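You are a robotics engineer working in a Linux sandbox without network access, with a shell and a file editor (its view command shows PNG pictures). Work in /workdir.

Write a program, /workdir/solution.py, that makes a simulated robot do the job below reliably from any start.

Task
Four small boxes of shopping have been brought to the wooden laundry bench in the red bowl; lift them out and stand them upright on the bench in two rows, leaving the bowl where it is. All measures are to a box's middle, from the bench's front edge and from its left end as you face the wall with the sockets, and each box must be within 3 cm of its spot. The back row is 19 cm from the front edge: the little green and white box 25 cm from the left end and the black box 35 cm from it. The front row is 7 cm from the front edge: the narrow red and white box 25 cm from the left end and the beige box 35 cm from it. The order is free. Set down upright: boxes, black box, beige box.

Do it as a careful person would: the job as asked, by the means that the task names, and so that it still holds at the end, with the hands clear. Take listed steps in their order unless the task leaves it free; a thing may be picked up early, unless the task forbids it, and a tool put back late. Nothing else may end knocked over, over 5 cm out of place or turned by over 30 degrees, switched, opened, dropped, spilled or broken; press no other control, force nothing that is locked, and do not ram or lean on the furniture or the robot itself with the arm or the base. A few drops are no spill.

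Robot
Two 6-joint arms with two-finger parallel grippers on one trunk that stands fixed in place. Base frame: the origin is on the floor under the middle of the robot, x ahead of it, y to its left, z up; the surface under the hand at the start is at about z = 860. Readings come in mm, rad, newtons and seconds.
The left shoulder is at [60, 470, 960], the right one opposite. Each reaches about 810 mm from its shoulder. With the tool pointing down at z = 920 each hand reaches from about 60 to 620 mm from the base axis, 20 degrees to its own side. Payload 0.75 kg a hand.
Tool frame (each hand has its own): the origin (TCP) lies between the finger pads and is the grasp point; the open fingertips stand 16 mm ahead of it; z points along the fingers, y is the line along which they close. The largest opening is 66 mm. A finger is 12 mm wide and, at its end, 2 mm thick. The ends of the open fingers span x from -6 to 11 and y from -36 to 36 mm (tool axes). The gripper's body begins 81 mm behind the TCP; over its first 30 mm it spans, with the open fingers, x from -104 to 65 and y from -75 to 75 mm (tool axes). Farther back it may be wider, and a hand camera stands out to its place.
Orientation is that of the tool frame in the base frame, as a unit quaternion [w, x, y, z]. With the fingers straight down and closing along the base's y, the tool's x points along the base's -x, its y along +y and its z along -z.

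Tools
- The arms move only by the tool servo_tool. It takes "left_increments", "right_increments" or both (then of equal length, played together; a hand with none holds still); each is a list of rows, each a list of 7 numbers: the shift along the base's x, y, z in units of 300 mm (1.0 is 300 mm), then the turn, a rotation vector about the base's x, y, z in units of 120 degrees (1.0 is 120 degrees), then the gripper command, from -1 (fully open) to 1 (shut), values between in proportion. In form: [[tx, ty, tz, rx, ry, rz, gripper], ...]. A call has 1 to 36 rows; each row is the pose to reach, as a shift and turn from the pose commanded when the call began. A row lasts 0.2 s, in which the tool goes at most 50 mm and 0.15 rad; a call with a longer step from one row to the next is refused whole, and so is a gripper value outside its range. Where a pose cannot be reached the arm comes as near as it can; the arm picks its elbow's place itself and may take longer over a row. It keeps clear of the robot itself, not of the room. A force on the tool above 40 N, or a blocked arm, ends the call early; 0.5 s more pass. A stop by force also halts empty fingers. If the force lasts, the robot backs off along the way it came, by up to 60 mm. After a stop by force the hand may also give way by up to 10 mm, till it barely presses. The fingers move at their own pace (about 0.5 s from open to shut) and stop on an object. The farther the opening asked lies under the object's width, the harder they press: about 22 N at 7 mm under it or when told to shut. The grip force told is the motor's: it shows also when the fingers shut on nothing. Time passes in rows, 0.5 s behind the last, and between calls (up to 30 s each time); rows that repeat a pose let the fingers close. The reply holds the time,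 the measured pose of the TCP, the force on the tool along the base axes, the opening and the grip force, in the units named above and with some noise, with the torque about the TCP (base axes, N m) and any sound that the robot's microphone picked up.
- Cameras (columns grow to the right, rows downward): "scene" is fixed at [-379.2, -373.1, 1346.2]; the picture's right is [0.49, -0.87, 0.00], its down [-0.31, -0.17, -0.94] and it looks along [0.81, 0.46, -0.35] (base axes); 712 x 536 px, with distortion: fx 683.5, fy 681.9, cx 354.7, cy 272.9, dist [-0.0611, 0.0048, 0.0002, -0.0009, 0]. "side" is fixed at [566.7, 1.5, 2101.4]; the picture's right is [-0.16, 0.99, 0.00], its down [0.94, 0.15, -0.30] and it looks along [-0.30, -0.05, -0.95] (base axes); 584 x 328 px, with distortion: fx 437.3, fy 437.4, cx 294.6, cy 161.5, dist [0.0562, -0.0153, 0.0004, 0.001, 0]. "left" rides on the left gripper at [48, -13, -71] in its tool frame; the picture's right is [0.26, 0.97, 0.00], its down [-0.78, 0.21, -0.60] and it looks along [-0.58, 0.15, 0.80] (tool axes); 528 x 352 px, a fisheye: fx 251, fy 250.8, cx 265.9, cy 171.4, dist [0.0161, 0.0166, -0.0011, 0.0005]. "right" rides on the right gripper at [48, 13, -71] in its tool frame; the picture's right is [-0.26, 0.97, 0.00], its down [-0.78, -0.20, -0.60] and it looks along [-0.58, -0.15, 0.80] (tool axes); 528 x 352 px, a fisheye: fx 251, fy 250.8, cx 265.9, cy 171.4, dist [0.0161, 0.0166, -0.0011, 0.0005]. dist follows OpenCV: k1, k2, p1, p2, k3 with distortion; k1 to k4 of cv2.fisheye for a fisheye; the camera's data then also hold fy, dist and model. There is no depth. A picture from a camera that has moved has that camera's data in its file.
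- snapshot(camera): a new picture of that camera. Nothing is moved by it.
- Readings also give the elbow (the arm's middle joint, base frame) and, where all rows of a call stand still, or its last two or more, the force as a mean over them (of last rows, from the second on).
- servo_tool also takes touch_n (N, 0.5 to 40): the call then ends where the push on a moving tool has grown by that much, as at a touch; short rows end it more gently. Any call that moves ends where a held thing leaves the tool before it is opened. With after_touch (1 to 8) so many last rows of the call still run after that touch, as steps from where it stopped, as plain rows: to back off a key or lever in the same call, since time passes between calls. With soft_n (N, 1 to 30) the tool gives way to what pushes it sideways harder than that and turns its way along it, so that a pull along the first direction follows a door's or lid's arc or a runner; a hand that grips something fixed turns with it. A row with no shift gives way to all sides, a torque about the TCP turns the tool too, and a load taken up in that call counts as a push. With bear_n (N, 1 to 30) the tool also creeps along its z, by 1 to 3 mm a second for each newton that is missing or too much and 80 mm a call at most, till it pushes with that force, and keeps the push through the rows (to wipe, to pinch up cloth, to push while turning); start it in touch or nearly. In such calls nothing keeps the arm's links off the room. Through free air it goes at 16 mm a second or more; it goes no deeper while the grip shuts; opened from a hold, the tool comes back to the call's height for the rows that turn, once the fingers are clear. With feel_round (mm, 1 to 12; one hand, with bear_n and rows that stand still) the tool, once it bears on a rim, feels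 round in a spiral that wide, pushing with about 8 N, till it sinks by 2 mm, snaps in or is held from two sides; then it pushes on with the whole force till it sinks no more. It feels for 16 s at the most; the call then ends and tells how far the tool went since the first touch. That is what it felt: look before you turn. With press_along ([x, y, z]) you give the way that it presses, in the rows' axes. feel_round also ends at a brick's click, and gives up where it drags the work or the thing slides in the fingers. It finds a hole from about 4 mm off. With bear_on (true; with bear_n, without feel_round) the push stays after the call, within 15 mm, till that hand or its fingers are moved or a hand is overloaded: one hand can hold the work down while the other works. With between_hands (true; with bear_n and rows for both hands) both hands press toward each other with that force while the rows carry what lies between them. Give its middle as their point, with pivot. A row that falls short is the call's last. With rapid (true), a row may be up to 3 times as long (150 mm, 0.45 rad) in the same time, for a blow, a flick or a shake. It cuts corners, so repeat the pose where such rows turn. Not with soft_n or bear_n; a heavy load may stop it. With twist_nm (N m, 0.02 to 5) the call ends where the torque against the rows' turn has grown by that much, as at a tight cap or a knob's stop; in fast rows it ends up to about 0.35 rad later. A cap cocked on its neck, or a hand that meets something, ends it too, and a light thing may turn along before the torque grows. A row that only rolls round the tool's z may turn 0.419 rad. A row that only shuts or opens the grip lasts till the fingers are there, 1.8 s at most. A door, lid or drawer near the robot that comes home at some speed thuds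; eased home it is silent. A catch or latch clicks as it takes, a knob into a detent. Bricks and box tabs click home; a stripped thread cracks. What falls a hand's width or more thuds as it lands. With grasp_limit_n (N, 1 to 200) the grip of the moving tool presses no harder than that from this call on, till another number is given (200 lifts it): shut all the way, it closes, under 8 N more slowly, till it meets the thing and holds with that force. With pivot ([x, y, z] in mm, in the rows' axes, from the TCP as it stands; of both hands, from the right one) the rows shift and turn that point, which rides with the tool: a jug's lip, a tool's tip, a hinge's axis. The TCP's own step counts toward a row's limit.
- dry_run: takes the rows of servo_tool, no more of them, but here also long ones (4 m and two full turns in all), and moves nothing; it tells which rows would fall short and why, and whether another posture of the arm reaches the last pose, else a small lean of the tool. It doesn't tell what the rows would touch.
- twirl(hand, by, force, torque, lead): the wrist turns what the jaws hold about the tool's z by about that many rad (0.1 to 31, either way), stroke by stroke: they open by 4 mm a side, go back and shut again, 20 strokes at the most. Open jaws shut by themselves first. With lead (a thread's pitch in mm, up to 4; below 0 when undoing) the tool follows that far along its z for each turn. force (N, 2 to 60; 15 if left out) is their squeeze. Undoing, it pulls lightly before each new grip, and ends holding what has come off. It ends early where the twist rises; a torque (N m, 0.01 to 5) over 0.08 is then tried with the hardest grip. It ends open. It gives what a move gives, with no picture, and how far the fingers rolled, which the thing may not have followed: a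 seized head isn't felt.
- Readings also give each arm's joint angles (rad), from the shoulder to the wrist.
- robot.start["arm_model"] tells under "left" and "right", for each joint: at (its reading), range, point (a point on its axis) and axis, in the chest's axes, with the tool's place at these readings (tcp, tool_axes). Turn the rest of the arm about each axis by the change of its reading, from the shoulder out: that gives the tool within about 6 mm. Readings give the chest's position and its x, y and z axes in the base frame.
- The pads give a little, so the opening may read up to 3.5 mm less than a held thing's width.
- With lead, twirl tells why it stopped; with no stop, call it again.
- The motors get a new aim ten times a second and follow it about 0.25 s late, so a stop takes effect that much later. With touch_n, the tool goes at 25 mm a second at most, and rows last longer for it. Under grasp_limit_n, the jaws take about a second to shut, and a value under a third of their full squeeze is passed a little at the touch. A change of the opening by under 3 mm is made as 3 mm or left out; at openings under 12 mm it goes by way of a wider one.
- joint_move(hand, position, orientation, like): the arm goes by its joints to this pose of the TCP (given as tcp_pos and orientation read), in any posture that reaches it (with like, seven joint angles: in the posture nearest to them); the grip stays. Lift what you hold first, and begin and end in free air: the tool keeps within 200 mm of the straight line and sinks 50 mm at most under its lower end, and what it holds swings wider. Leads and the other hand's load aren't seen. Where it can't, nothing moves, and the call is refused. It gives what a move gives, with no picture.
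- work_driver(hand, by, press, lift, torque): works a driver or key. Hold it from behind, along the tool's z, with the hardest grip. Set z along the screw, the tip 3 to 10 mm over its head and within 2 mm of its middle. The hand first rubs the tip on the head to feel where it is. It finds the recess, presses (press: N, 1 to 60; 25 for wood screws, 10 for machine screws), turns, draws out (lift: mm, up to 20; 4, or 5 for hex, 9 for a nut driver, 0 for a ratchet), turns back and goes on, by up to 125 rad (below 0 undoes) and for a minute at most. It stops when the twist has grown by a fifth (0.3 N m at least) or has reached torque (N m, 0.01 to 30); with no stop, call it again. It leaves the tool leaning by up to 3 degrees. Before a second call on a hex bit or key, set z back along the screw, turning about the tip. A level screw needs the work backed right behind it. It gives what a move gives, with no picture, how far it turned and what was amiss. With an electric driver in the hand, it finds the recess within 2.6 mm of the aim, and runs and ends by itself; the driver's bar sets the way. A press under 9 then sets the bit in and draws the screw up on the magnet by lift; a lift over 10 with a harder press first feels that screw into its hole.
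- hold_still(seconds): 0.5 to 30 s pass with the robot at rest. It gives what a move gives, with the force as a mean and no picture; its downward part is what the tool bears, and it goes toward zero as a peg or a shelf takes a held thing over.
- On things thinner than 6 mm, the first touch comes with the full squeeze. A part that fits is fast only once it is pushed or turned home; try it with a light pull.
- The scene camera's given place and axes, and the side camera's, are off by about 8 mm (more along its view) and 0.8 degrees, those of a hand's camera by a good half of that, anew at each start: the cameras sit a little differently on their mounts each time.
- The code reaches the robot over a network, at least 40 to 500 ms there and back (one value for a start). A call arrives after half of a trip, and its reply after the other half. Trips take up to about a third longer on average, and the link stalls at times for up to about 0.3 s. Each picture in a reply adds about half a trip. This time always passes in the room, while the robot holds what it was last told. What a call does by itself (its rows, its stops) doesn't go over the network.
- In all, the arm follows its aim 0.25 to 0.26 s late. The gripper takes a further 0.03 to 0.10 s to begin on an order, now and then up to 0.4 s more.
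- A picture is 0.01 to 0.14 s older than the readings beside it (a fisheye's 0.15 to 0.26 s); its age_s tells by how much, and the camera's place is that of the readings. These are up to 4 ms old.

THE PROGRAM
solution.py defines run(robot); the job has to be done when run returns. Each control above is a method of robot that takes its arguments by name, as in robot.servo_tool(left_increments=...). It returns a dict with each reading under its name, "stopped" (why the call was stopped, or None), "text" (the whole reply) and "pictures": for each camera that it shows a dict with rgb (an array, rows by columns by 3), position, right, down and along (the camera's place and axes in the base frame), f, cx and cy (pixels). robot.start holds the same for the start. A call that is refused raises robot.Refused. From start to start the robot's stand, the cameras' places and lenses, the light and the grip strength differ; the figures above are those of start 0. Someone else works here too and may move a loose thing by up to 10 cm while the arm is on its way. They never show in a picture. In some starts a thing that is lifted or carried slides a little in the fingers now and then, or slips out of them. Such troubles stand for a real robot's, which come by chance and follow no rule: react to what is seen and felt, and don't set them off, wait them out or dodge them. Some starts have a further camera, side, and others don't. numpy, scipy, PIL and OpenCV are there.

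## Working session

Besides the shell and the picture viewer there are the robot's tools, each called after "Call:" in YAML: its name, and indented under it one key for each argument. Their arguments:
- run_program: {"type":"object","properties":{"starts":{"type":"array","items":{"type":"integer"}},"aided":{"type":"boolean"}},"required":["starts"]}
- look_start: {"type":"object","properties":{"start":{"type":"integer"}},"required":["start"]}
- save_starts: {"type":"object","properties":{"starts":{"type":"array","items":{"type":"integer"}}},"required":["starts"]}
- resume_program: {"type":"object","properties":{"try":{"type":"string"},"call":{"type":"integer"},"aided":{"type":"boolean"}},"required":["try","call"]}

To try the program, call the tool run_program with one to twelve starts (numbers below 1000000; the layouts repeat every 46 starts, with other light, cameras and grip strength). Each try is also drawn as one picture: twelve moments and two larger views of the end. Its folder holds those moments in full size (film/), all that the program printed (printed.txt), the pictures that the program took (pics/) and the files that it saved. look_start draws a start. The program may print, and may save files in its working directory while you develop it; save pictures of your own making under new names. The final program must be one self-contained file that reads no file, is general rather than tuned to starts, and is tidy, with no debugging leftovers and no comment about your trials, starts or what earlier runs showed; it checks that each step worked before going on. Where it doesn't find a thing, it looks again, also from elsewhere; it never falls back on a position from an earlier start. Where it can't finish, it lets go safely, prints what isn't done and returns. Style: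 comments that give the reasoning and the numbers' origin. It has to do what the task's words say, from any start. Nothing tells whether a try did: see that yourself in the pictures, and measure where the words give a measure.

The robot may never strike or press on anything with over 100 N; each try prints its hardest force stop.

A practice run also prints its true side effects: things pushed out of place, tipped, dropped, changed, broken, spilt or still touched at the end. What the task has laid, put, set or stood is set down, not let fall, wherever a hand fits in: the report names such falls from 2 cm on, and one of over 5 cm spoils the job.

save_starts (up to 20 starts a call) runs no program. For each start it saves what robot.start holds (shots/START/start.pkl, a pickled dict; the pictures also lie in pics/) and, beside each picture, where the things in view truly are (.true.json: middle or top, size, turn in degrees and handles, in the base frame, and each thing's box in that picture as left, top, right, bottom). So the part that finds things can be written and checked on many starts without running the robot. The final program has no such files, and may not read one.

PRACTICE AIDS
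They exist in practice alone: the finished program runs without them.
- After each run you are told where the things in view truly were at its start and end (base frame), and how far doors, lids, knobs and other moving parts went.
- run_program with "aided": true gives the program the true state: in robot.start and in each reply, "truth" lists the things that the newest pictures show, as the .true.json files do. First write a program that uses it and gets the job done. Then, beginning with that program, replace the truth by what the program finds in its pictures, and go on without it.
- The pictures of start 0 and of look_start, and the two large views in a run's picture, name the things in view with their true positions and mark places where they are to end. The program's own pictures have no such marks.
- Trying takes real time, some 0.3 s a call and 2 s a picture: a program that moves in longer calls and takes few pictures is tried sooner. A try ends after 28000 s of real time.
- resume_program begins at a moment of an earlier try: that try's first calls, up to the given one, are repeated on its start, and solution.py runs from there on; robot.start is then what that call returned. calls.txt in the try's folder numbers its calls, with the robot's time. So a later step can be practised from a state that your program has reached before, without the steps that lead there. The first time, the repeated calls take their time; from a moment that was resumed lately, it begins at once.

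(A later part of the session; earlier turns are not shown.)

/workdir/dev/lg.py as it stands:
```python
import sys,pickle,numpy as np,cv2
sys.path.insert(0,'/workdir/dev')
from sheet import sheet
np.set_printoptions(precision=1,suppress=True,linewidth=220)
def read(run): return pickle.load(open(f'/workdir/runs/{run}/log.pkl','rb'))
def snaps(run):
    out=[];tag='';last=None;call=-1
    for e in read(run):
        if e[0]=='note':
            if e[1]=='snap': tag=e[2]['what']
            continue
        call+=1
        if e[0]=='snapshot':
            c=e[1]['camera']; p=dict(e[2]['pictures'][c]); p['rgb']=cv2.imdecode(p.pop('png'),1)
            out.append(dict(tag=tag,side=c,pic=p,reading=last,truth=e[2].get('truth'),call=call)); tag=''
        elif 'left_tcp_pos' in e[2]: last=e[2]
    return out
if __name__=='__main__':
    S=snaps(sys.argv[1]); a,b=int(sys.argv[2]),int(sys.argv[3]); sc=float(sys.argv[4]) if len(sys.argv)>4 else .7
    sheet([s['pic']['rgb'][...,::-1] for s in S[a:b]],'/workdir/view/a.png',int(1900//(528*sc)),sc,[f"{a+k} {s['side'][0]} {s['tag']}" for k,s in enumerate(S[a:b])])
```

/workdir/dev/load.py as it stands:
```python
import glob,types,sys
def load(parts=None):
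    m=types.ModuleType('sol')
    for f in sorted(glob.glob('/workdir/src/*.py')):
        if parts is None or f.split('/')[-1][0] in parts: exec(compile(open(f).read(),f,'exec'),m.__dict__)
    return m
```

```bash
cd /workdir; cat src/e_plan.py src/f_belief.py
```

```text
# ---------------------------------------------------------------- planning

AMPLE_ROOM = 22.0        # more clearance than this is no better: the arm's errors are smaller
LEAST_ROOM = 6.0         # no move is made with less
TRAVEL_Z = RIM_Z + 55    # the TCP's height for an empty hand, well over the rim
SAG = 20.0               # how much lower than planned a box may hang from an outstretched arm
BACK_OFF = 75.0          # a hand comes and goes along its fingers over this length


class Transfer:
    """One arm takes a box by one grip and stands it at one place."""

    def __init__(self, linkage, grip, opening, place, merit):
        self.linkage, self.opening, self.place, self.merit = linkage, opening, place, merit
        self.grip = grip             # the tool's pose in the box's frame


def grips_for(box, frame):
    """Ways to pinch a box that rests at frame: (tool in the box's frame, opening, penalty)."""
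    top = frame[:3, 3] + [0, 0, box.height(frame) / 2]
    for axis in (0, 1):
        if box.size[axis] > OPEN - 12 or abs(frame[2, axis]) > 0.5:
            continue
        heading = np.arctan2(frame[1, axis], frame[0, axis])
        for yaw, lean, depth in itertools.product(
                (heading - np.pi / 2, heading + np.pi / 2), range(-15, 50, 5), (12, 21, 30)):
            tool = pose(top - [0, 0, depth], hand_axes(yaw, np.radians(lean)))
            # Deep grips hold best; a slight lean shows the camera two faces; a narrow
            # side leaves more play between the open fingers.
            penalty = (30 - depth) * 0.3 + abs(lean - 15) * 0.1 + box.size[axis] * 0.12
            yield inverse(frame) @ tool, min(OPEN, box.size[axis] + 26), penalty


def way_out(linkage, tool):
    """The path of an open hand from a box up to the travelling height."""
    clear = backed(tool, BACK_OFF)
    top = raised(clear, max(TRAVEL_Z - clear[2, 3], 0))
    return linkage.leant_in(between([tool, clear, top]))


def way_across(world, linkage, box, grip, start, place):
    """The lowest clear path that carries a box from start to place, and its clearance."""
    best = None, -np.inf
    balls = np.vstack([box.balls(), box.balls() - [0, 0, SAG, 0]])
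    for lift in (45, 80, 115, 145, 170, 195):
        level = BENCH_Z + lift + max(box.height(start), box.height(place)) / 2
        frames = between([start, raised(start, max(level - start[2, 3], 0)),
                          raised(place, level - place[2, 3]), place])
        tools = linkage.leant_in(frames @ grip)
        if not linkage.reaches(tools).all():
            continue
        frames = tools @ inverse(grip)
        load = (world.room(carry(frames, balls[:, :3]), box, floor=False) - balls[:, 3]).min(axis=1)
        # A box may start out close to a neighbour or the bowl's wall; while it goes
        # straight up it only has to come no closer.
        rising = np.linalg.norm(frames[:, :2, 3] - start[:2, 3], axis=1) < 3
        load[rising & (load > min(load[0], 2) - 3)] = AMPLE_ROOM
        kept, box.frame = box.frame, None
        room = min(load.min(), linkage.room(world, tools, box.size[0]).min())
        box.frame = kept
        if room > best[1] + 1:
            best = tools, room
        if room >= AMPLE_ROOM:
            break
    return best


def standing_room(world, linkage, box, frames, grips, opening):
    """Clearance of a hand that has the box at each frame; -inf out of reach."""
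    tools = frames @ grips
    room = np.full(len(tools), -np.inf)
    usable = linkage.reaches(backed(tools, 25)) & linkage.reaches(tools) & (tools[:, 2, 2] < -0.5)
    if usable.any():
        # A nearly straight arm is less sure of its place: count that as lost room.
        slack = linkage.reach - np.linalg.norm(linkage.stretch(tools[usable]), axis=1)
        room[usable] = np.minimum(linkage.room(world, tools[usable], opening, box), 10 + slack / 2)
    return room


def merits(world, linkage, box, start, places):
    """The grips that fit at start, and how well each then fits at each of the places."""
    grips, table = [], []
    spin = np.linalg.norm(twist_to(places, start)[:, 3:], axis=1)
    for grip, opening, penalty in grips_for(box, start):
        taking = standing_room(world, linkage, box, start[None], grip, opening)[0]
        if taking >= LEAST_ROOM:
            setting = standing_room(world, linkage, box, places, grip, opening)
            setting[setting < LEAST_ROOM] = -np.inf
            grips.append((grip, opening))
            table.append(np.minimum(min(taking, AMPLE_ROOM), setting) - penalty - spin)
    return grips, np.reshape(table, (len(grips), len(places)))


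def ranked_transfers(linkage, grips, places, table):
    for flat in np.argsort(-table, axis=None):
        row, column = np.unravel_index(flat, table.shape)
        if np.isfinite(table[row, column]):
            yield Transfer(linkage, *grips[row], places[column], table[row, column])


def whole_room(world, box, start, transfer):
    """The least clearance of a transfer: coming, carrying and going."""
    linkage, kept = transfer.linkage, box.frame
    rooms = [way_across(world, linkage, box, transfer.grip, start, transfer.place)[1]]
    for box.frame in (start, transfer.place):
        path = way_out(linkage, box.frame @ transfer.grip)
        fits = linkage.reaches(path).all()
        rooms.append(linkage.room(world, path, transfer.opening, box).min() if fits else -np.inf)
    box.frame = kept
    return min(min(rooms), AMPLE_ROOM)


def plan_direct(world, linkages, box, start):
    """The best single transfer from start to the box's spot, and its clearance."""
    spots, rated = world.spots(box), []
    for linkage in linkages:
        grips, table = merits(world, linkage, box, start, spots)
        rated += [(transfer, whole_room(world, box, start, transfer))
                  for transfer in itertools.islice(ranked_transfers(linkage, grips, spots, table), 5)]
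    return max(rated, key=lambda pair: pair[1] + pair[0].merit, default=(None, -np.inf))


def relay_places(world, linkages, box):
    """Free upright places on the bench that both arms may reach."""
    x, y, yaw = grid(range(55, 240, 15), range(-800, -60, 15), np.radians(range(-90, 90, 15))).T
    places = world.bench.frame @ pose(np.c_[x, y, np.full(len(x), box.size[2] / 2)], yawed(yaw))
    for linkage in linkages:
        span = np.linalg.norm(places[:, :2, 3] - linkage.shoulder[:2], axis=1)
        places = places[span < linkage.reach + linkage.hand / 2]
    places = places[world.bowl.offset(places[:, :3, 3]) > 100]
    balls = box.balls()
    gaps = world.room(carry(places, balls[:, :3]), box, floor=False) - balls[:, 3]
    return places[gaps.min(axis=1) > AMPLE_ROOM]


def plan_relay(world, linkages, box):
    """The best transfer to a place from which the box can go on to its spot."""
    start, places = box.frame, relay_places(world, linkages, box)
    # A transfer fits as well backward, so the second one is rated from the spot.
    onward = np.vstack([merits(world, linkage, box, spot, places)[1]
                        for linkage in linkages for spot in world.spots(box)])
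    onward = onward.max(axis=0, initial=-np.inf)
    best = None, -np.inf
    for linkage in linkages:
        grips, table = merits(world, linkage, box, start, places)
        table = np.minimum(table, onward) + 0.2 * np.maximum(table, onward)
        tried = []
        for transfer in ranked_transfers(linkage, grips, places, table):
            if sum(apart(transfer.place, other) < 20 for other in tried) >= 2:
                continue
            tried.append(transfer.place)
            room = whole_room(world, box, start, transfer)
            if room > best[1] + 1:
                box.frame = transfer.place
                room = min(room, plan_direct(world, linkages, box, transfer.place)[1])
                box.frame = start
            if room > best[1] + 1:
                best = transfer, room
            if best[1] > AMPLE_ROOM - 1 or len(tried) >= 10:
                break
    return best


def plan(world, linkages, box):
    """The next transfer for a box; None if there is no safe one."""
    best = plan_direct(world, linkages, box, box.frame)
    if best[1] < AMPLE_ROOM - 6:
        relay = plan_relay(world, linkages, box)
        # A second grip is worth its own risk only for clearly more room.
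        if relay[1] > best[1] + 4 or best[1] < LEAST_ROOM:
            best = relay
    return best[0] if best[1] >= LEAST_ROOM else None


# ---------------------------------------------------------------- knowing where things are

# The spreads of an arm's errors.  Its pose is reckoned from the motors, so the true one
# differs by an offset in each joint (largest at the wrist), by the place of the arm's
# foot, by the seat of the hand, and by a part that changes with posture and load.
ARM_SPREAD = np.r_[np.radians([0.7, 1.5, 2, 3, 3, 3]), [3.5] * 3, [2] * 3, [0.018] * 3,
                   [1.5] * 3, [0.011] * 3]
PASSING = slice(15, 21)
MOVED = 130.0                        # someone may move a thing by up to 10 cm
PLANAR = np.eye(6)[[0, 1, 5]]        # the twists of a thing that stays on its support


class Hand:
    """Where an arm's tool and camera truly are, given where they are read."""

    def __init__(self, side, start):
        self.side, self.linkage = side, Linkage(side, start)
        self.errors = np.zeros(len(ARM_SPREAD))
        self.looked_from = read_tool(start, side)
        picture = Picture(start["pictures"][side])
        self.read_mount = inverse(self.looked_from) @ picture.read_pose
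        # The camera sits some millimetres off its given place; its view of the fingers tells how.
        fingers = finger_outline(start[side + "_width"])
        fit = Fit(picture, fingers, True, lambda shift: inverse(self.read_mount) @ pose(4 * shift), 3)
        self.mount = inverse(fit.frame) if fit.quality > 0.5 else self.read_mount

    def error_twists(self, read):
        """The tool's twist for a unit of each error, one to a column."""
        in_hand = np.kron(np.eye(2), read[:3, :3])
        return np.hstack([self.linkage.joint_twists(read), np.eye(6, 3), in_hand, in_hand])

    def riding_twists(self, read, frame):
        """The same for a frame that rides with the tool."""
        twists = self.error_twists(read)
        twists[:3] += np.cross(twists[3:].T, frame[:3, 3] - read[:3, 3]).T
        return twists

    def true(self, read):
        return displaced(read, self.error_twists(read) @ self.errors)

    def read(self, true):
        """The reading at which the tool is truly at the given pose."""
        read = true
        for _ in range(2):
            read = displaced(true, -self.error_twists(read) @ self.errors)
        return read


def read_tool(reading, side):
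    w, x, y, z = reading[side + "_orientation"]
    return pose(reading[side + "_tcp_pos"], Rotation.from_quat([x, y, z, w]).as_matrix())


class View:
    """A picture, with the hand that took it."""

    def __init__(self, hand, data, opening):
        self.hand, self.picture = hand, Picture(data)
        self.read = self.picture.read_pose @ inverse(hand.read_mount)
        mask_fingers(self.picture, inverse(hand.mount), opening)

    def camera(self):
        return self.hand.true(self.read) @ self.hand.mount

    def outline(self, world, thing, frames):
        """The thing's outline, and which points of it show when it is at each frame."""
        camera = self.camera()
        outline = thing.outline(carry(inverse(frames), camera[None, :3, 3]).reshape(-1, 3).mean(0))
        shown = outline.facing(inverse(camera) @ frames)
        return outline, shown & world.in_sight(camera[:3, 3], carry(frames, outline.points), thing)


class Belief:
    """A Kalman filter over the arms' errors and the place and yaw of each thing."""

    def __init__(self, world, hands):
        self.world, self.hands = world, hands
        ends = np.cumsum([0] + [len(ARM_SPREAD)] * len(hands) + [3] * len(world.things))
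        self.slots = {owner: np.arange(a, b)
                      for owner, a, b in zip([*hands, *world.things], ends, ends[1:])}
        self.cover = np.eye(ends[-1])
        for hand in hands:
            # The errors turn the tool by degrees, yet shift it by only some 5 mm.
            cover, shift = np.diag(ARM_SPREAD ** 2), hand.error_twists(hand.looked_from)[:3]
            gain = cover @ shift.T @ inverse(shift @ cover @ shift.T + 7 ** 2 * np.eye(3))
            self.cover[np.ix_(self.slots[hand], self.slots[hand])] = cover - gain @ shift @ cover

    def tied(self, thing, frame, hand, read, spread):
        """The covariance once the thing is known only from this hand, to so many mm."""
        cover, its, own = self.cover.copy(), self.slots[thing], self.slots[hand]
        link = PLANAR @ hand.riding_twists(read, frame)
        cover[its] = link @ cover[own]
        cover[:, its] = cover[:, own] @ link.T
        cover[its, its] += np.square([spread, spread, spread / 50])
        return cover

    def put(self, box, frame, hand, read):
        """The hand has left the box at this frame, give or take the jolt of letting go."""
        box.frame, self.cover = frame, self.tied(box, frame, hand, read, 4)

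    def age(self, view):
        """The passing part of an arm's error is forgotten over a move of some 150 mm."""
        hand, slot = view.hand, self.slots[view.hand][PASSING]
        way = np.linalg.norm(twist_to(view.read, hand.looked_from) * [1, 1, 1, 200, 200, 200])
        kept = np.exp(-(way + 10) / 150)
        hand.errors[PASSING] *= kept
        self.cover[slot] *= kept
        self.cover[:, slot] *= kept
        self.cover[slot, slot] += (1 - kept ** 2) * ARM_SPREAD[PASSING] ** 2
        hand.looked_from = view.read

    def take_in(self, view, wanted=()):
        """Learn from a view, looking also for the wanted things; returns the things it shows."""
        self.age(view)
        seen = []
        for thing in self.world.things:
            sighting = None
            if thing.frame is not None:
                sighting = Sighting(self, view, thing, thing.frame, self.cover)
            if thing in wanted or (sighting and sighting.amiss() and thing is not self.world.bench):
                sighting = self.search(view, thing, sighting)
            if sighting and sighting.good():
                self.adopt(sighting)
                seen.append(thing)
        return seen

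    def search(self, view, thing, best):
        """The best sighting of the thing anywhere, unless the given one is about as good."""
        guesses, to_camera = thing.guesses(self.world), inverse(view.camera())
        if thing.frame is not None:
            guesses = guesses[apart(guesses, thing.frame) < MOVED]
        patches = carry(to_camera @ guesses, thing.patch)
        guesses = guesses[view.picture.likeness(patches, COLOURS[thing.name]) > 0.7]
        if not len(guesses):
            return best
        merit = []
        for some in np.array_split(guesses, len(guesses) // 1000 + 1):
            outline, shown = view.outline(self.world, thing, some)
            merit += list(support(view.picture, outline, to_camera @ some, shown, 4))
        guesses = guesses[np.argsort(merit)[::-1]]
        to_beat = 1.15 * best.merit() + 2 if best and best.good() else 0
        for _ in range(4):
            if not len(guesses):
                break
            cover = self.tied(thing, guesses[0], view.hand, view.read, 8)
            sighting = Sighting(self, view, thing, guesses[0], cover)
            if sighting.sure() and sighting.merit() > to_beat:
                best, to_beat = sighting, sighting.merit()
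            twists = twist_to(guesses, guesses[0])
            guesses = guesses[np.linalg.norm(twists * [1, 1, 1, 30, 30, 30], axis=1) > 18]
        return best

    def adopt(self, sighting):
        sighting.thing.frame = sighting.guess
        change = sighting.ways @ sighting.fit.deviations
        self.cover = sighting.cover - sighting.ways @ (np.eye(6) - sighting.fit.cover) @ sighting.ways.T
        for hand in self.hands:
            hand.errors += change[self.slots[hand]]
        for thing in self.world.things:
            if thing.frame is not None:
                thing.frame = displaced(thing.frame, change[self.slots[thing]] @ PLANAR)


class Sighting:
    """A thing's outline fitted to a view, starting from a guess at its frame."""

    def __init__(self, belief, view, thing, guess, cover):
        self.thing, self.guess, self.cover = thing, guess, cover
        hand, own, its = view.hand, belief.slots[view.hand], belief.slots[thing]
        twists = hand.error_twists(view.read)
        # How each unknown moves the thing in the camera's eye; from that, the six
        # independent ways in which the belief may be off and have it show here.
        effect = np.zeros((6, len(cover)))
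        effect[:, own], effect[:, its] = -hand.riding_twists(view.read, guess), PLANAR.T
        self.ways = cover @ effect.T @ inverse(np.linalg.cholesky(effect @ cover @ effect.T)).T

        def frames_at(deviations):
            change = deviations @ self.ways.T
            tools = displaced(view.read, (hand.errors + change[..., own]) @ twists.T)
            return inverse(tools @ hand.mount) @ displaced(guess, change[..., its] @ PLANAR)

        self.fit = Fit(view.picture, *view.outline(belief.world, thing, guess), frames_at, 6)
        self.likeness = view.picture.likeness(carry(self.fit.frame, thing.patch), COLOURS[thing.name])

    def merit(self):
        return (self.fit.quality - CHANCE) * self.fit.points

    def good(self):
        """Enough to confirm a thing where it is expected."""
        return (self.fit.points >= 10 and self.fit.quality > 0.42 and self.likeness > 0.4
                and np.linalg.norm(self.fit.deviations) < 5.5)

    def sure(self):
        """Enough to find a thing where it was not expected."""
        return self.good() and self.fit.points >= 28 and self.fit.quality > 0.52 and self.likeness > 0.75

    def amiss(self):
        """The thing ought to show plainly, and does not."""
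        return self.fit.points >= 24 and not self.good()
```

```bash
cd /workdir; cat src/g_motion.py; cat dev/logger.py
```

```text
# ---------------------------------------------------------------- moving

GRIP_N = 12              # holds these light boxes with a wide margin, and dents no carton


class Stopped(Exception):
    """A step did not go as it should; the argument says how."""


class Arm(Hand):
    """Moves one arm; its methods take true poses of the tool."""

    def __init__(self, robot, side):
        super().__init__(side, robot.start)
        self.robot, self.reading = robot, robot.start
        self.command = self.measured()
        self.opening = OPEN

    def measured(self):
        return read_tool(self.reading, self.side)

    def tool(self):
        return self.true(self.measured())

    def width(self):
        return self.reading[self.side + "_width"]

    def view(self):
        data = self.robot.snapshot(camera=self.side)["pictures"][self.side]
        return View(self, data, self.width())

    def play(self, commands, step, rest=2):
        """Send the commands, at most step mm to a row, and rest there so many rows."""
        rows = between([self.command, *commands], step, 0.12)[1:]
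        rows = np.concatenate([rows, np.repeat(rows[-1:], rest, axis=0)])
        for part in np.array_split(rows, len(rows) // 36 + 1):
            # The servo's units are 300 mm and 120 degrees; its gripper runs from 1 (shut) to -1.
            twists = twist_to(part, self.command) / np.repeat([300, np.radians(120)], 3)
            increments = np.c_[twists, np.full(len(part), 1 - 2 * self.opening / OPEN)]
            self.reading = self.robot.servo_tool(
                **{self.side + "_increments": increments.tolist()}, grasp_limit_n=GRIP_N)
            self.command = part[-1]
            if self.reading["stopped"] or "out of reach" in self.reading["text"]:
                # After either, the robot counts the next rows from where the tool has got to.
                self.command = self.measured()
                if self.reading["stopped"]:
                    raise Stopped(f"the {self.side} arm was stopped: {self.reading['stopped']}")
                return

    def follow(self, path, step=20):
        """Go along a path; the lead that the command has over the soft arm fades out."""
        lead = twist_to(self.command, self.measured())
        fading = np.maximum(1 - np.arange(1, len(path) + 1)[:, None] / min(len(path), 5), 0)
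        reads = np.array([self.read(tool) for tool in path])
        self.play(self.linkage.leant_in(displaced(reads, fading * lead), spare=5), step)

    def step_to(self, tool):
        """Make a short move from where the tool is read, which makes up for sag and friction."""
        miss = twist_to(self.read(tool), self.measured())
        command = displaced(self.command, miss)
        # Sag and friction take up to 25 mm and 4 degrees; a longer lead would press on something.
        lead = twist_to(command, self.read(tool))
        for part, most in ((lead[:3], 32), (lead[3:], 0.11)):
            part *= min(1, most / np.linalg.norm(part))
        self.play([self.linkage.leant_in(displaced(self.read(tool), lead), spare=5)], 10)

    def grip(self, opening):
        """Open or shut the fingers; under a force limit they take about a second."""
        self.opening = opening
        self.play([self.command], 10, rest=6)

    def travel(self, tool):
        """Take the empty hand up to the travelling height, across, and down to the pose."""
        for _ in range(2):
            here = self.tool()
            ends = [raised(end, max(TRAVEL_Z - end[2, 3], 0)) for end in (here, tool)]
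            path = self.linkage.leant_in(between([here, *ends, tool], 30, 0.11))
            if not self.linkage.reaches(path[1:]).all():
                # The short way round would take the wrist past a stop: go by its middle.
                middle = (ends[0][:3, 3] + ends[1][:3, 3]) / 2
                dx, dy, _ = middle - self.linkage.shoulder
                ends.insert(1, pose(middle, hand_axes(np.arctan2(dy, dx), 0.2)))
                path = self.linkage.leant_in(between([here, *ends, tool], 30, 0.11))
            self.follow(path[1:], 40)
            if apart(self.tool(), tool) < 30:
                return
        raise Stopped(f"the {self.side} hand did not get to where it was sent")

    def withdraw(self, distance):
        """Draw the open hand back along its fingers."""
        here = self.tool()
        self.follow(self.linkage.leant_in(between([here, backed(here, distance)]))[1:])


def viewpoint(target, distance, yaw, slant):
    """The tool's pose from which its camera sees target at this slant from the vertical."""
    # The camera rides at (48, -71) in the tool's x and z.  A sight line 18 degrees off the
    # fingers' direction passes midway between their tips and the picture's upper edge.
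    off = np.radians(18)
    axes = hand_axes(np.radians(yaw), np.radians(slant) - off)
    sight = np.array([-np.sin(off), 0, np.cos(off)])
    return pose(np.asarray(target) - axes @ (np.array([48, 0, -71]) + distance * sight), axes)


# ---- development logging
import pickle as _pickle, traceback as _tb, sys as _sys
_LOG=[]
def NOTE(tag,**k): _LOG.append(('note',tag,k))
def _slim(r):
    r=dict(r); r['pictures']={c:{**{k:v for k,v in p.items() if k!='rgb'},'png':cv2.imencode('.png',p['rgb'])[1]} for c,p in r.get('pictures',{}).items()}
    return r
class _Rec:
    def __init__(s,robot): s._r=robot; s.start=robot.start; s.Refused=robot.Refused; _LOG.append(('start',{},_slim(robot.start)))
    def __getattr__(s,n):
        f=getattr(s._r,n)
        def g(**k):
            r=f(**k); _LOG.append((n,k,_slim(r))); return r
        return g
_SIGHT=[]
def _wrap(cls,name,before=None,after=None):
    f=getattr(cls,name)
    def g(*a,**k):
        who=_sys._getframe(1).f_code.co_name
        if before: before(who,*a,**k)
        r=f(*a,**k)
        if after: after(who,r,*a,**k)
        return r
    setattr(cls,name,g)
def _stack():
    f=_sys._getframe(2); o=[]
    while f:
        if f.f_code.co_name not in('g','<genexpr>','look','_stack'): o.append(f.f_code.co_name)
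        if f.f_code.co_name in('move','work'): break
        f=f.f_back
    return '<'.join(o[:2])
_wrap(Sighting,'__init__',after=lambda who,r,s,*a:_SIGHT.append((s.thing.name,int(s.fit.points),float(s.fit.quality),float(s.likeness),float(np.linalg.norm(s.fit.deviations)),who=='search',bool(s.good()))))
def _looked(who,r,job,arm,*a):
    NOTE('look',where=_stack(),side=arm.side,seen=[t.name for t in r],sight=list(_SIGHT),frames={t.name:t.frame for t in job.world.things},tool=arm.tool(),mount=arm.mount,camera=arm.true(arm.looked_from)@arm.mount,errors=arm.errors.copy()); _SIGHT.clear()
_wrap(Job,'look',after=_looked)
_wrap(Arm,'step_to',after=lambda who,r,arm,T:NOTE('step',where=who,side=arm.side,miss=twist_to(arm.tool(),T),local=(twist_to(arm.tool(),T).reshape(2,3)@T[:3,:3]).ravel(),lead=twist_to(arm.command,arm.measured())))
_wrap(Job,'move',before=lambda who,job,box,tr:NOTE('transfer',box=box.name,side=tr.linkage.side,room=whole_room(job.world,box,box.frame,tr),take=box.frame@tr.grip,put=tr.place@tr.grip))
_wrap(Job,'seen_in_hand',after=lambda who,r,job,arm,box,held,*a:NOTE('hand',box=box.name,side=arm.side,before=held,after=r,tool=arm.tool(),mount=arm.mount,width=arm.width()))
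_wrap(Stopped,'__init__',after=lambda who,r,s,*a:NOTE('stopped',why=str(a),where=who))
_run=run
def run(robot):
    try: _run(_Rec(robot))
    except Exception: print(_tb.format_exc())
    finally: _pickle.dump(_LOG,open('log.pkl','wb'))
```

```bash
cd /workdir; cat src/h_job.py
```

```text
# ---------------------------------------------------------------- doing the job

ON_SPOT = 13.0           # of the 30 mm allowed, the rest is left for errors of measurement
NEAR = 52.0              # backed off this far, the fingertips are still clear of a box's top


class Job:
    def __init__(self, robot):
        self.world = World()
        self.left, self.right = self.arms = [Arm(robot, side) for side in ("left", "right")]
        self.belief = Belief(self.world, self.arms)

    # ---- looking

    def look(self, arm, wanted=()):
        return self.belief.take_in(arm.view(), wanted)

    def look_at(self, arm, target, distance, yaw, wanted=()):
        """Look at a place from as steeply above as the arm manages; returns what is seen."""
        for slant in (4, 12, 20, 30, 40):
            tool = viewpoint(target, distance, yaw, slant)
            if arm.linkage.reaches(tool[None])[0] and self.has_room(arm, tool):
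                self.make_way_for(arm)
                arm.travel(tool)
                return self.look(arm, wanted)
        return []

    def has_room(self, arm, tool):
        if self.world.bowl.frame is None or self.world.bench.frame is None:
            # The way down is known to be free only over the bare end of the bench.
            return tool[2, 3] > RIM_Z + 40 or arm is self.left
        return arm.linkage.room(self.world, tool[None], arm.opening)[0] > AMPLE_ROOM

    def make_way_for(self, arm):
        """The other hand waits high up before its own shoulder, clear of the work."""
        other = self.left if arm is self.right else self.right
        x, y, _ = other.linkage.shoulder
        rest = pose((x + 250, 0.9 * y, TRAVEL_Z + 40), hand_axes(0, 0.1))
        if apart(other.tool(), rest) > 50:
            other.travel(rest)

    def find_bench(self):
        bench = self.world.bench
        for y, yaw in itertools.product((260, 380, 140, 500), (0, -50)):
            if bench not in self.look_at(self.left, (290, y, BENCH_Z), 340, yaw, [bench]):
                continue
            # From other heights and sides a tilt of the hand can be told from a shift.
            inside = carry(bench.frame, np.array([[75.0, -75, 0]]))[0]
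            if sum(bench in self.look_at(self.left, inside, distance, turned)
                   for distance, turned in ((200, -75), (200, 30), (320, -40))) >= 2:
                return
            bench.frame = None
        raise Stopped("the bench's corner was not found")

    def find_bowl(self):
        bowl = self.world.bowl
        for y, yaw in itertools.product((-200, -340, -60), (0, 50)):
            if bowl not in self.look_at(self.right, (350, y, RIM_Z - 50), 290, yaw, [bowl]):
                continue
            middle = bowl.frame[:3, 3] + [0, 0, 100]
            if sum(bowl in self.look_at(self.right, middle, distance, turned, self.missing())
                   for distance, turned in ((280, 0), (250, 50), (250, 90))) >= 2:
                return
            for thing in (bowl, *self.world.boxes):
                thing.frame = None
        raise Stopped("the bowl was not found")

    def missing(self):
        return [box for box in self.world.boxes if box.frame is None]

    def find_boxes(self):
        """Look over the bowl and the bench, from several sides, for the boxes not yet known."""
        middle = self.world.bowl.frame[:3, 3] + [0, 0, 80]
        rows = carry(self.world.bench.frame, grid([130], (-300, -420, -150), [60]))
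        places = [(self.right, middle, 1), *[(self.left, place, -1) for place in rows]]
        for yaw, (arm, place, sense) in itertools.product((20, 80, -30), places):
            if self.missing():
                self.look_at(arm, place, 270, sense * yaw, self.missing())

    # ---- handling

    def on_spot(self, box):
        return box.frame is not None and apart(box.frame, self.world.spots(box)[0]) < ON_SPOT

    def check_way(self, arm, box, transfer, planned, must_see):
        """Look on the way to a box, and stop if it or what is round it has been moved."""
        seen = self.look(arm)
        if must_see and box not in seen and box not in self.look(arm, [box]):
            box.frame = None
            raise Stopped(f"the {box.name} box is not where it was")
        moved = np.linalg.norm(twist_to(box.frame, planned) * [1, 1, 1, 80, 80, 80]) > 20
        if moved or whole_room(self.world, box, box.frame, transfer) < LEAST_ROOM - 3:
            raise Stopped(f"things have moved at the {box.name} box")

    def reach_for(self, arm, box, transfer):
        """Bring the open fingers round the box, looking again at each stage."""
        planned = box.frame
        arm.opening = transfer.opening
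        arm.travel(way_out(arm.linkage, box.frame @ transfer.grip)[-1])
        self.check_way(arm, box, transfer, planned, must_see=False)
        hover = arm.linkage.leant_in(backed(box.frame @ transfer.grip, BACK_OFF))
        arm.follow(between([arm.tool(), hover])[1:])
        self.check_way(arm, box, transfer, planned, must_see=True)
        for distance in (64, NEAR):
            arm.step_to(backed(box.frame @ transfer.grip, distance))
        for _ in range(5):
            self.check_way(arm, box, transfer, planned, must_see=True)
            aim = backed(box.frame @ transfer.grip, NEAR)
            miss = twist_to(arm.tool(), aim).reshape(2, 3) @ aim[:3, :3]
            # The narrowest play is 8 mm a side; a twist about the fingers uses it up too.
            if abs(miss[0, 1]) + 15 * abs(miss[1, 2]) < 3.5 and abs(miss[0, 0]) < 7:
                break
            arm.step_to(aim)
        else:
            raise Stopped(f"the fingers did not line up with the {box.name} box")
        for distance in (36, 18, 0):
            arm.step_to(backed(box.frame @ transfer.grip, distance))
        self.look(arm)
        if apart(arm.tool(), box.frame @ transfer.grip) > 12:
            raise Stopped(f"the fingers did not get round the {box.name} box")

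    def pinch(self, arm, box):
        """Shut the fingers on the box; returns its frame in the tool's."""
        held = inverse(arm.tool()) @ box.frame
        arm.grip(0)
        # The pads centre the box between them and square it to their faces.
        axis = np.argmax(np.abs(held[1, :3]))
        normal = held[:3, axis] * np.sign(held[1, axis])
        held = pose(axes=turn(np.cross(normal, [0, 1, 0]))) @ held
        held[1, 3] = 0
        self.check_hold(arm, box, held)
        return held

    def check_hold(self, arm, box, held):
        # The pads give a little, so the opening reads up to 3.5 mm under the box's width.
        if not -6 < arm.width() - np.abs(held[1, :3]) @ box.size < 4:
            box.frame = None
            raise Stopped(f"the {box.name} box is not in the fingers")

    def seen_in_hand(self, arm, box, held):
        """The box's frame in the tool's, as it is now: it may have slid or swung."""
        self.check_hold(arm, box, held)
        view = arm.view()
        to_camera = inverse(arm.mount)
        shown = box.edges.facing(to_camera @ held)
        fits = []
        for scale in (1, 2.5):
            # Between the pads it is free only along x and z, and about y.
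            spread = np.array([3 * scale, 0.7, 4 * scale, 0.015, 0.06 * scale, 0.015])
            fits.append(Fit(view.picture, box.edges, shown,
                            lambda u: to_camera @ displaced(np.eye(4), u * spread) @ held, 6))
        fit = fits[1] if fits[1].quality > fits[0].quality + 0.05 else fits[0]
        return arm.mount @ fit.frame if fit.points >= 15 and fit.quality > 0.45 else held

    def carry_to(self, arm, box, held, place):
        """Lift the box, take it across and hold it just over the place."""
        for stage in ("lift", "cross"):
            start = arm.tool() @ held
            path, room = way_across(self.world, arm.linkage, box, inverse(held), start, place)
            if path is None:
                raise Stopped(f"there is no way on with the {box.name} box")
            heights = (path @ held)[:, 2, 3]
            high = np.flatnonzero(heights > min(heights.max() - 3, place[2, 3] + 28))
            end = np.argmax(heights > heights.max() - 3) if stage == "lift" else high[-1]
            arm.follow(path[1:end + 1])
            held = self.seen_in_hand(arm, box, held)
        return held

    def set_down(self, arm, box, held, place):
        """Stand the held box at the place, let go, draw back and see that it stands."""
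        # The last step goes a little too deep, so that the box is not let fall.
        for height in (22, 12, 4, -3):
            arm.step_to(raised(place, height) @ inverse(held))
        self.check_hold(arm, box, held)
        frame = arm.tool() @ held
        if frame[2, 3] - place[2, 3] > 3:
            arm.step_to(raised(place, -3) @ inverse(held))
            frame = arm.tool() @ held
        yaw = twist_to(frame, place)[5]
        standing = pose([*frame[:2, 3], place[2, 3]], yawed(yaw) @ place[:3, :3])
        arm.grip(min(OPEN, arm.width() + 28))
        self.belief.put(box, standing, arm, arm.measured())
        arm.withdraw(BACK_OFF)
        if box not in self.look(arm):
            box.frame = None

    def move(self, box, transfer):
        arm = self.left if transfer.linkage is self.left.linkage else self.right
        # The bench's place gets surer with every look, and the box's goal goes with it.
        goal = inverse(self.world.bench.frame) @ transfer.place
        self.make_way_for(arm)
        try:
            self.reach_for(arm, box, transfer)
            held = self.pinch(arm, box)
            held = self.carry_to(arm, box, held, self.world.bench.frame @ goal)
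            self.set_down(arm, box, held, self.world.bench.frame @ goal)
        except Stopped as reason:
            print(f"Trying again: {reason}.")
            arm.grip(transfer.opening)
            if self.world.room(arm.tool()[None, :3, 3])[0] < 45:
                arm.withdraw(BACK_OFF)

    def check_rows(self):
        """See each box, together with the bench's edges, from two sides."""
        middle = carry(self.world.bench.frame, np.array([[130.0, -290, 70]]))[0]
        seen = []
        for yaw in (-90, -30, 20):
            if not set(self.world.boxes) <= set(seen) or yaw < 0:
                seen += self.look_at(self.left, middle, 280, yaw)
        for box in self.world.boxes:
            if box not in seen:
                box.frame = None

    def work(self):
        self.find_bench()
        self.find_bowl()
        linkages = [arm.linkage for arm in self.arms]
        # Four boxes take up to eight transfers; as many again allow for mishaps.
        for _ in range(18):
            self.find_boxes()
            if all(self.on_spot(box) for box in self.world.boxes):
                self.check_rows()
                if all(self.on_spot(box) for box in self.world.boxes):
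                    return
                continue
            for box in self.world.known_boxes():
                transfer = None if self.on_spot(box) else plan(self.world, linkages, box)
                if transfer:
                    self.move(box, transfer)
                    break
            else:
                raise Stopped("no safe grip was found on what is left")
        raise Stopped("too many tries")


def run(robot):
    job = Job(robot)
    try:
        job.work()
    except (Stopped, robot.Refused) as reason:
        left_over = [box.name for box in job.world.boxes if not job.on_spot(box)]
        print(f"Not done ({reason}); boxes not on their spots: {', '.join(left_over)}.")
    else:
        print("All four boxes stand on their spots.")
```

```bash
cd /workdir; cat dev/show.py; cat dev/calls.py; python3 dev/show.py 008_start31 thx | tail -40; ls runs/008_start31
```

```text
import sys
sys.path.insert(0,'/workdir/dev')
from load import *
from lg import *
S=load('abcde')
NAMES={'black':'black dye box','red':'laces box','green':'floss box','beige':'plasters box'}
def desc(T):
    y=T[:3,1]; yaw=np.degrees(np.arctan2(-y[0],y[1])); lean=np.degrees(np.arcsin(np.clip(-T[2,0],-1,1)))
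    return f'{T[:3,3].round()} y{yaw:.0f} l{lean:.0f}'
K=np.array([1,1,1,57.3,57.3,57.3])
def lines(run):
    truth={};snap=-1;call=-1;t=0
    for e in read(run):
        if e[0]!='note':
            call+=1; t=e[2].get('time',t)
            if e[0]=='snapshot': snap+=1
            fresh={x['name']:x for x in e[2].get('truth') or []}; truth.update(fresh)
            if e[2].get('stopped') or 'out of reach' in e[2].get('text',''): yield 'x',f"   !! call {call} {e[2].get('stopped')} {e[2]['text'][:150]!r}"
            if 'heard' in e[2].get('text','') or 'sound' in e[2].get('text',''): yield 'x',f"   !! call {call} "+str([l for l in e[2]['text'].split('\n') if 'sound' in l or 'heard' in l])
            continue
        k=e[2]
        if e[1]=='look':
            o=''
            for n in k['seen']:
                f=k['frames'][n]
                if f is None: continue
                o+=f" {n}{(f[:2,3]-truth[NAMES[n]]['centre'][:2]).round()}" if n in NAMES and NAMES[n] in truth else f" {n}{f[:2,3].round()}"
            bad=' '.join(f"{'S' if x[5] else '?'}{x[0]}:{x[1]},q{x[2]:.2f},l{x[3]:.1f},d{x[4]:.0f}" for x in k['sight'] if (not x[6] and x[1]>20 and not x[5]) or (x[5] and x[6] and 'find' not in k['where']))
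            yield 'l',f"  #{snap} {k['side'][0]} {k['where']}:{o} {bad}"
        if e[1]=='step': yield 's',f"      step {k['where']} miss {(k['local']*K).round(1)} dz {k['miss'][2]:.1f} lead {(k['lead']*K).round()}"
        if e[1]=='transfer': yield 't',f"[{call}] t={t:.0f} {k['box']} {k['side']} room {k['room']:.0f} {desc(k['take'])} -> {desc(k['put'])}"
        if e[1]=='hand':
            tr=truth.get(NAMES[k['box']]) if NAMES[k['box']] in fresh else None; f=k['tool']@k['after']
            yield 'h',f"  #{snap} hand w{k['width']} change {(S.twist_to(k['after'],k['before'])*K).round(1)} tilt {np.degrees(np.arccos(min(1,abs(f[2,2])))):.0f}"+(f" err {(f[:3,3]-tr['centre']).round()} truetilt {tr['tilt']}" if tr else '')
        if e[1]=='stopped': yield 'x',f"   ** [{call}] {k['why']}"
    yield 'x',f'end t={t:.0f} calls {call} pictures {snap+1}'
def pics(run,ids,scale=.9,out='a'):
    L=read(run); ims=[];snap=-1; w=S.World(); 
    for i,e in enumerate(L):
        if e[0]=='snapshot':
            snap+=1
            if snap not in ids: continue
            p=dict(list(e[2]['pictures'].values())[0]); p['rgb']=cv2.imdecode(p['png'],1); P=S.Picture(p)
            im=(255*(p['rgb'][...,::-1]/255.)**.7).astype(np.uint8).copy()
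            n=L[i+1] if i+1<len(L) else ('',)
            def draw(o,F,c):
                for x in P.trace(F,o)[0][o.facing(F)]: cv2.circle(im,(int(x[0]*16),int(x[1]*16)),16,c,-1,cv2.LINE_AA,4)
            if n[0]=='note' and n[1]=='look':
                k=n[2]
                for t in w.things:
                    f=k['frames'][t.name]
                    if f is not None: draw(t.outline((S.inverse(f)@k['camera'])[:3,3]),S.inverse(k['camera'])@f,(0,255,0) if t.name in k['seen'] else (255,0,255))
            if n[0]=='note' and n[1]=='hand': k=n[2]; draw(S.Box(k['box']).edges,S.inverse(k['mount'])@k['after'],(0,255,255))
            ims.append((im,snap))
    sheet([i for i,k in ims],f'/workdir/view/{out}.png',int(1910//(528*scale)),scale,[k for i,k in ims])
if __name__=='__main__':
    if sys.argv[2]=='p':
        ids=[]
        for a in sys.argv[3].split(','): ids+=list(range(int(a.split('-')[0]),int(a.split('-')[-1])+1))
        pics(sys.argv[1],ids,float(sys.argv[4]) if len(sys.argv)>4 else .9)
    else:
        for kind,l in lines(sys.argv[1]):
            if kind in sys.argv[2]: print(l)
import sys
sys.path.insert(0,'/workdir/dev')
from lg import *
a,b=int(sys.argv[2]),int(sys.argv[3]); call=-1
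for e in read(sys.argv[1]):
    if e[0]=='note': continue
    call+=1
    if not a<=call<=b: continue
    r=e[2]
    if e[0]=='snapshot': print(call,'snap',[(t['name'][:6],t['centre'],t['yaw'],t['tilt']) for t in r.get('truth') or [] if 'box' in t['name']]); continue
    h=[k for k in e[1] if 'incr' in k][0]; s=h.split('_')[0]; rows=np.array(e[1][h])
    print(call,s[0],'t',r['time'],'rows',len(rows),(rows[-1,:3]*300).round(),'g%.2f'%rows[-1,6],r[s+'_tcp_pos'],'w',r[s+'_width'],'gf',r[s+'_grasp_force'],'F',r[s+'_wrist_force'],r['stopped'] or '',[l for l in r['text'].split('\n') if not l.startswith(('left_','right_','time','chest'))])
[18] t=42 black right room 20 [ 404. -150.  952.] y91 l25 -> [251. 124. 948.] y75 l25
   !! call 31 stopped in row 10 (right hand): the held thing left the tool; the commanded pose is now the measured one 'time: 68.3\nleft_tcp_pos: [312.3, 427.1, 1107.8]\nleft_orientation: [0.058, -0.006, 0.998, 0.006]\nleft_wrist_force: [-1.9, -0.9, -0.4]\nleft_wrist_torque'
   ** [31] ('the right arm was stopped: stopped in row 10 (right hand): the held thing left the tool; the commanded pose is now the measured one',)
[32] t=71 black right room 15 [ 404. -149.  952.] y91 l25 -> [254. 111. 948.] y75 l25
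  #16 hand w48.7 change [-1.5 -0.1  1.1  0.1 -0.1  0.2] tilt 1 err [ 5. -0. -0.] truetilt 0
  #17 hand w48.7 change [ 0.1 -0.   0.2  0.1 -0.4  0.1] tilt 1 err [ 2. -1. -4.] truetilt 2
[56] t=120 black left room 22 [251. 113. 930.] y-106 l15 -> [389.  81. 930.] y-90 l15
  #23 hand w48.7 change [-2.1  1.  -3.  -0.3 -0.4  0.4] tilt 2 err [-6. -1.  0.] truetilt 3
  #24 hand w48.7 change [-0.   0.1 -0.   0.2  0.2  0.3] tilt 1 err [-5. -4.  0.] truetilt 1
[80] t=166 red right room 22 [313. -60. 954.] y90 l25 -> [247. 113. 950.] y73 l25
  #30 hand w48.9 change [-2.7 -0.4 -1.2  0.1  0.1 -0.2] tilt 1 err [-1.  1. -0.] truetilt 1
  #31 hand w48.9 change [-0.   0.   0.1 -0.2  0.1  0.3] tilt 2 err [-4.  1. -2.] truetilt 2
[105] t=222 red left room 22 [247. 114. 950.] y-107 l15 -> [264. 183. 950.] y-92 l15
  #37 hand w48.9 change [-1.1  1.  -1.4 -0.6 -0.8  0.3] tilt 2 err [-7. -2.  0.] truetilt 3
  #38 hand w48.9 change [ 0.1  0.  -0.2  0.   0.8  0.2] tilt 3 err [-5. -2.  0.] truetilt 3
[129] t=266 green right room 13 [403. -62. 904.] y90 l30 -> [245.  83. 900.] y-2 l30
  #44 hand w24.1 change [-1.6 -0.5  5.3 -0.2  7.2  0.7] tilt 8 err [-3.  4. -4.] truetilt 1
  #45 hand w24.1 change [-0.9 -0.2  1.7  0.   2.7  0.2] tilt 3 err [-1. -2. -7.] truetilt 9
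[155] t=323 green left room 21 [248.  82. 900.] y0 l45 -> [383. 179. 900.] y-92 l45
  #51 hand w24.1 change [0. 0. 0. 0. 0. 0.] tilt 3 err [-5. -4. 29.] truetilt 42
  #52 hand w23.9 change [ 5.7  0.6  9.4  0.3 -0.5  0.7] tilt 0 err [-3. -6. 22.] truetilt 48
[208] t=448 beige right room 14 [ 313. -152.  952.] y89 l15 -> [264.  84. 948.] y59 l15
   ** [213] ('things have moved at the beige box',)
[241] t=530 beige right room 20 [ 314. -152.  952.] y89 l15 -> [251.  85. 948.] y59 l15
  #82 hand w29.2 change [-1.5 -0.3 -0.4  0.5 -0.3 -0.1] tilt 1 err [-1. -2. -2.] truetilt 1
  #83 hand w29.2 change [-0.5  0.   0.3 -0.   0.  -0.1] tilt 1 err [-2. -1. -2.] truetilt 2
[293] t=646 beige left room 22 [252.  84. 930.] y59 l-5 -> [266.  85. 930.] y89 l-5
  #100 hand w29.2 change [-0.5  1.4 -0.8 -0.3 -0.2  0.6] tilt 3 err [-3.  0. -1.] truetilt 3
  #101 hand w29.2 change [-6.8 -0.3  6.3 -0.3 -5.   0.4] tilt 7 err [-2.  5. -3.] truetilt 0
   ** [345] ('no safe grip was found on what is left',)
end t=754 calls 345 pictures 114
calls.txt
film
film.png
log.pkl
pics
printed.txt
solution.py
```

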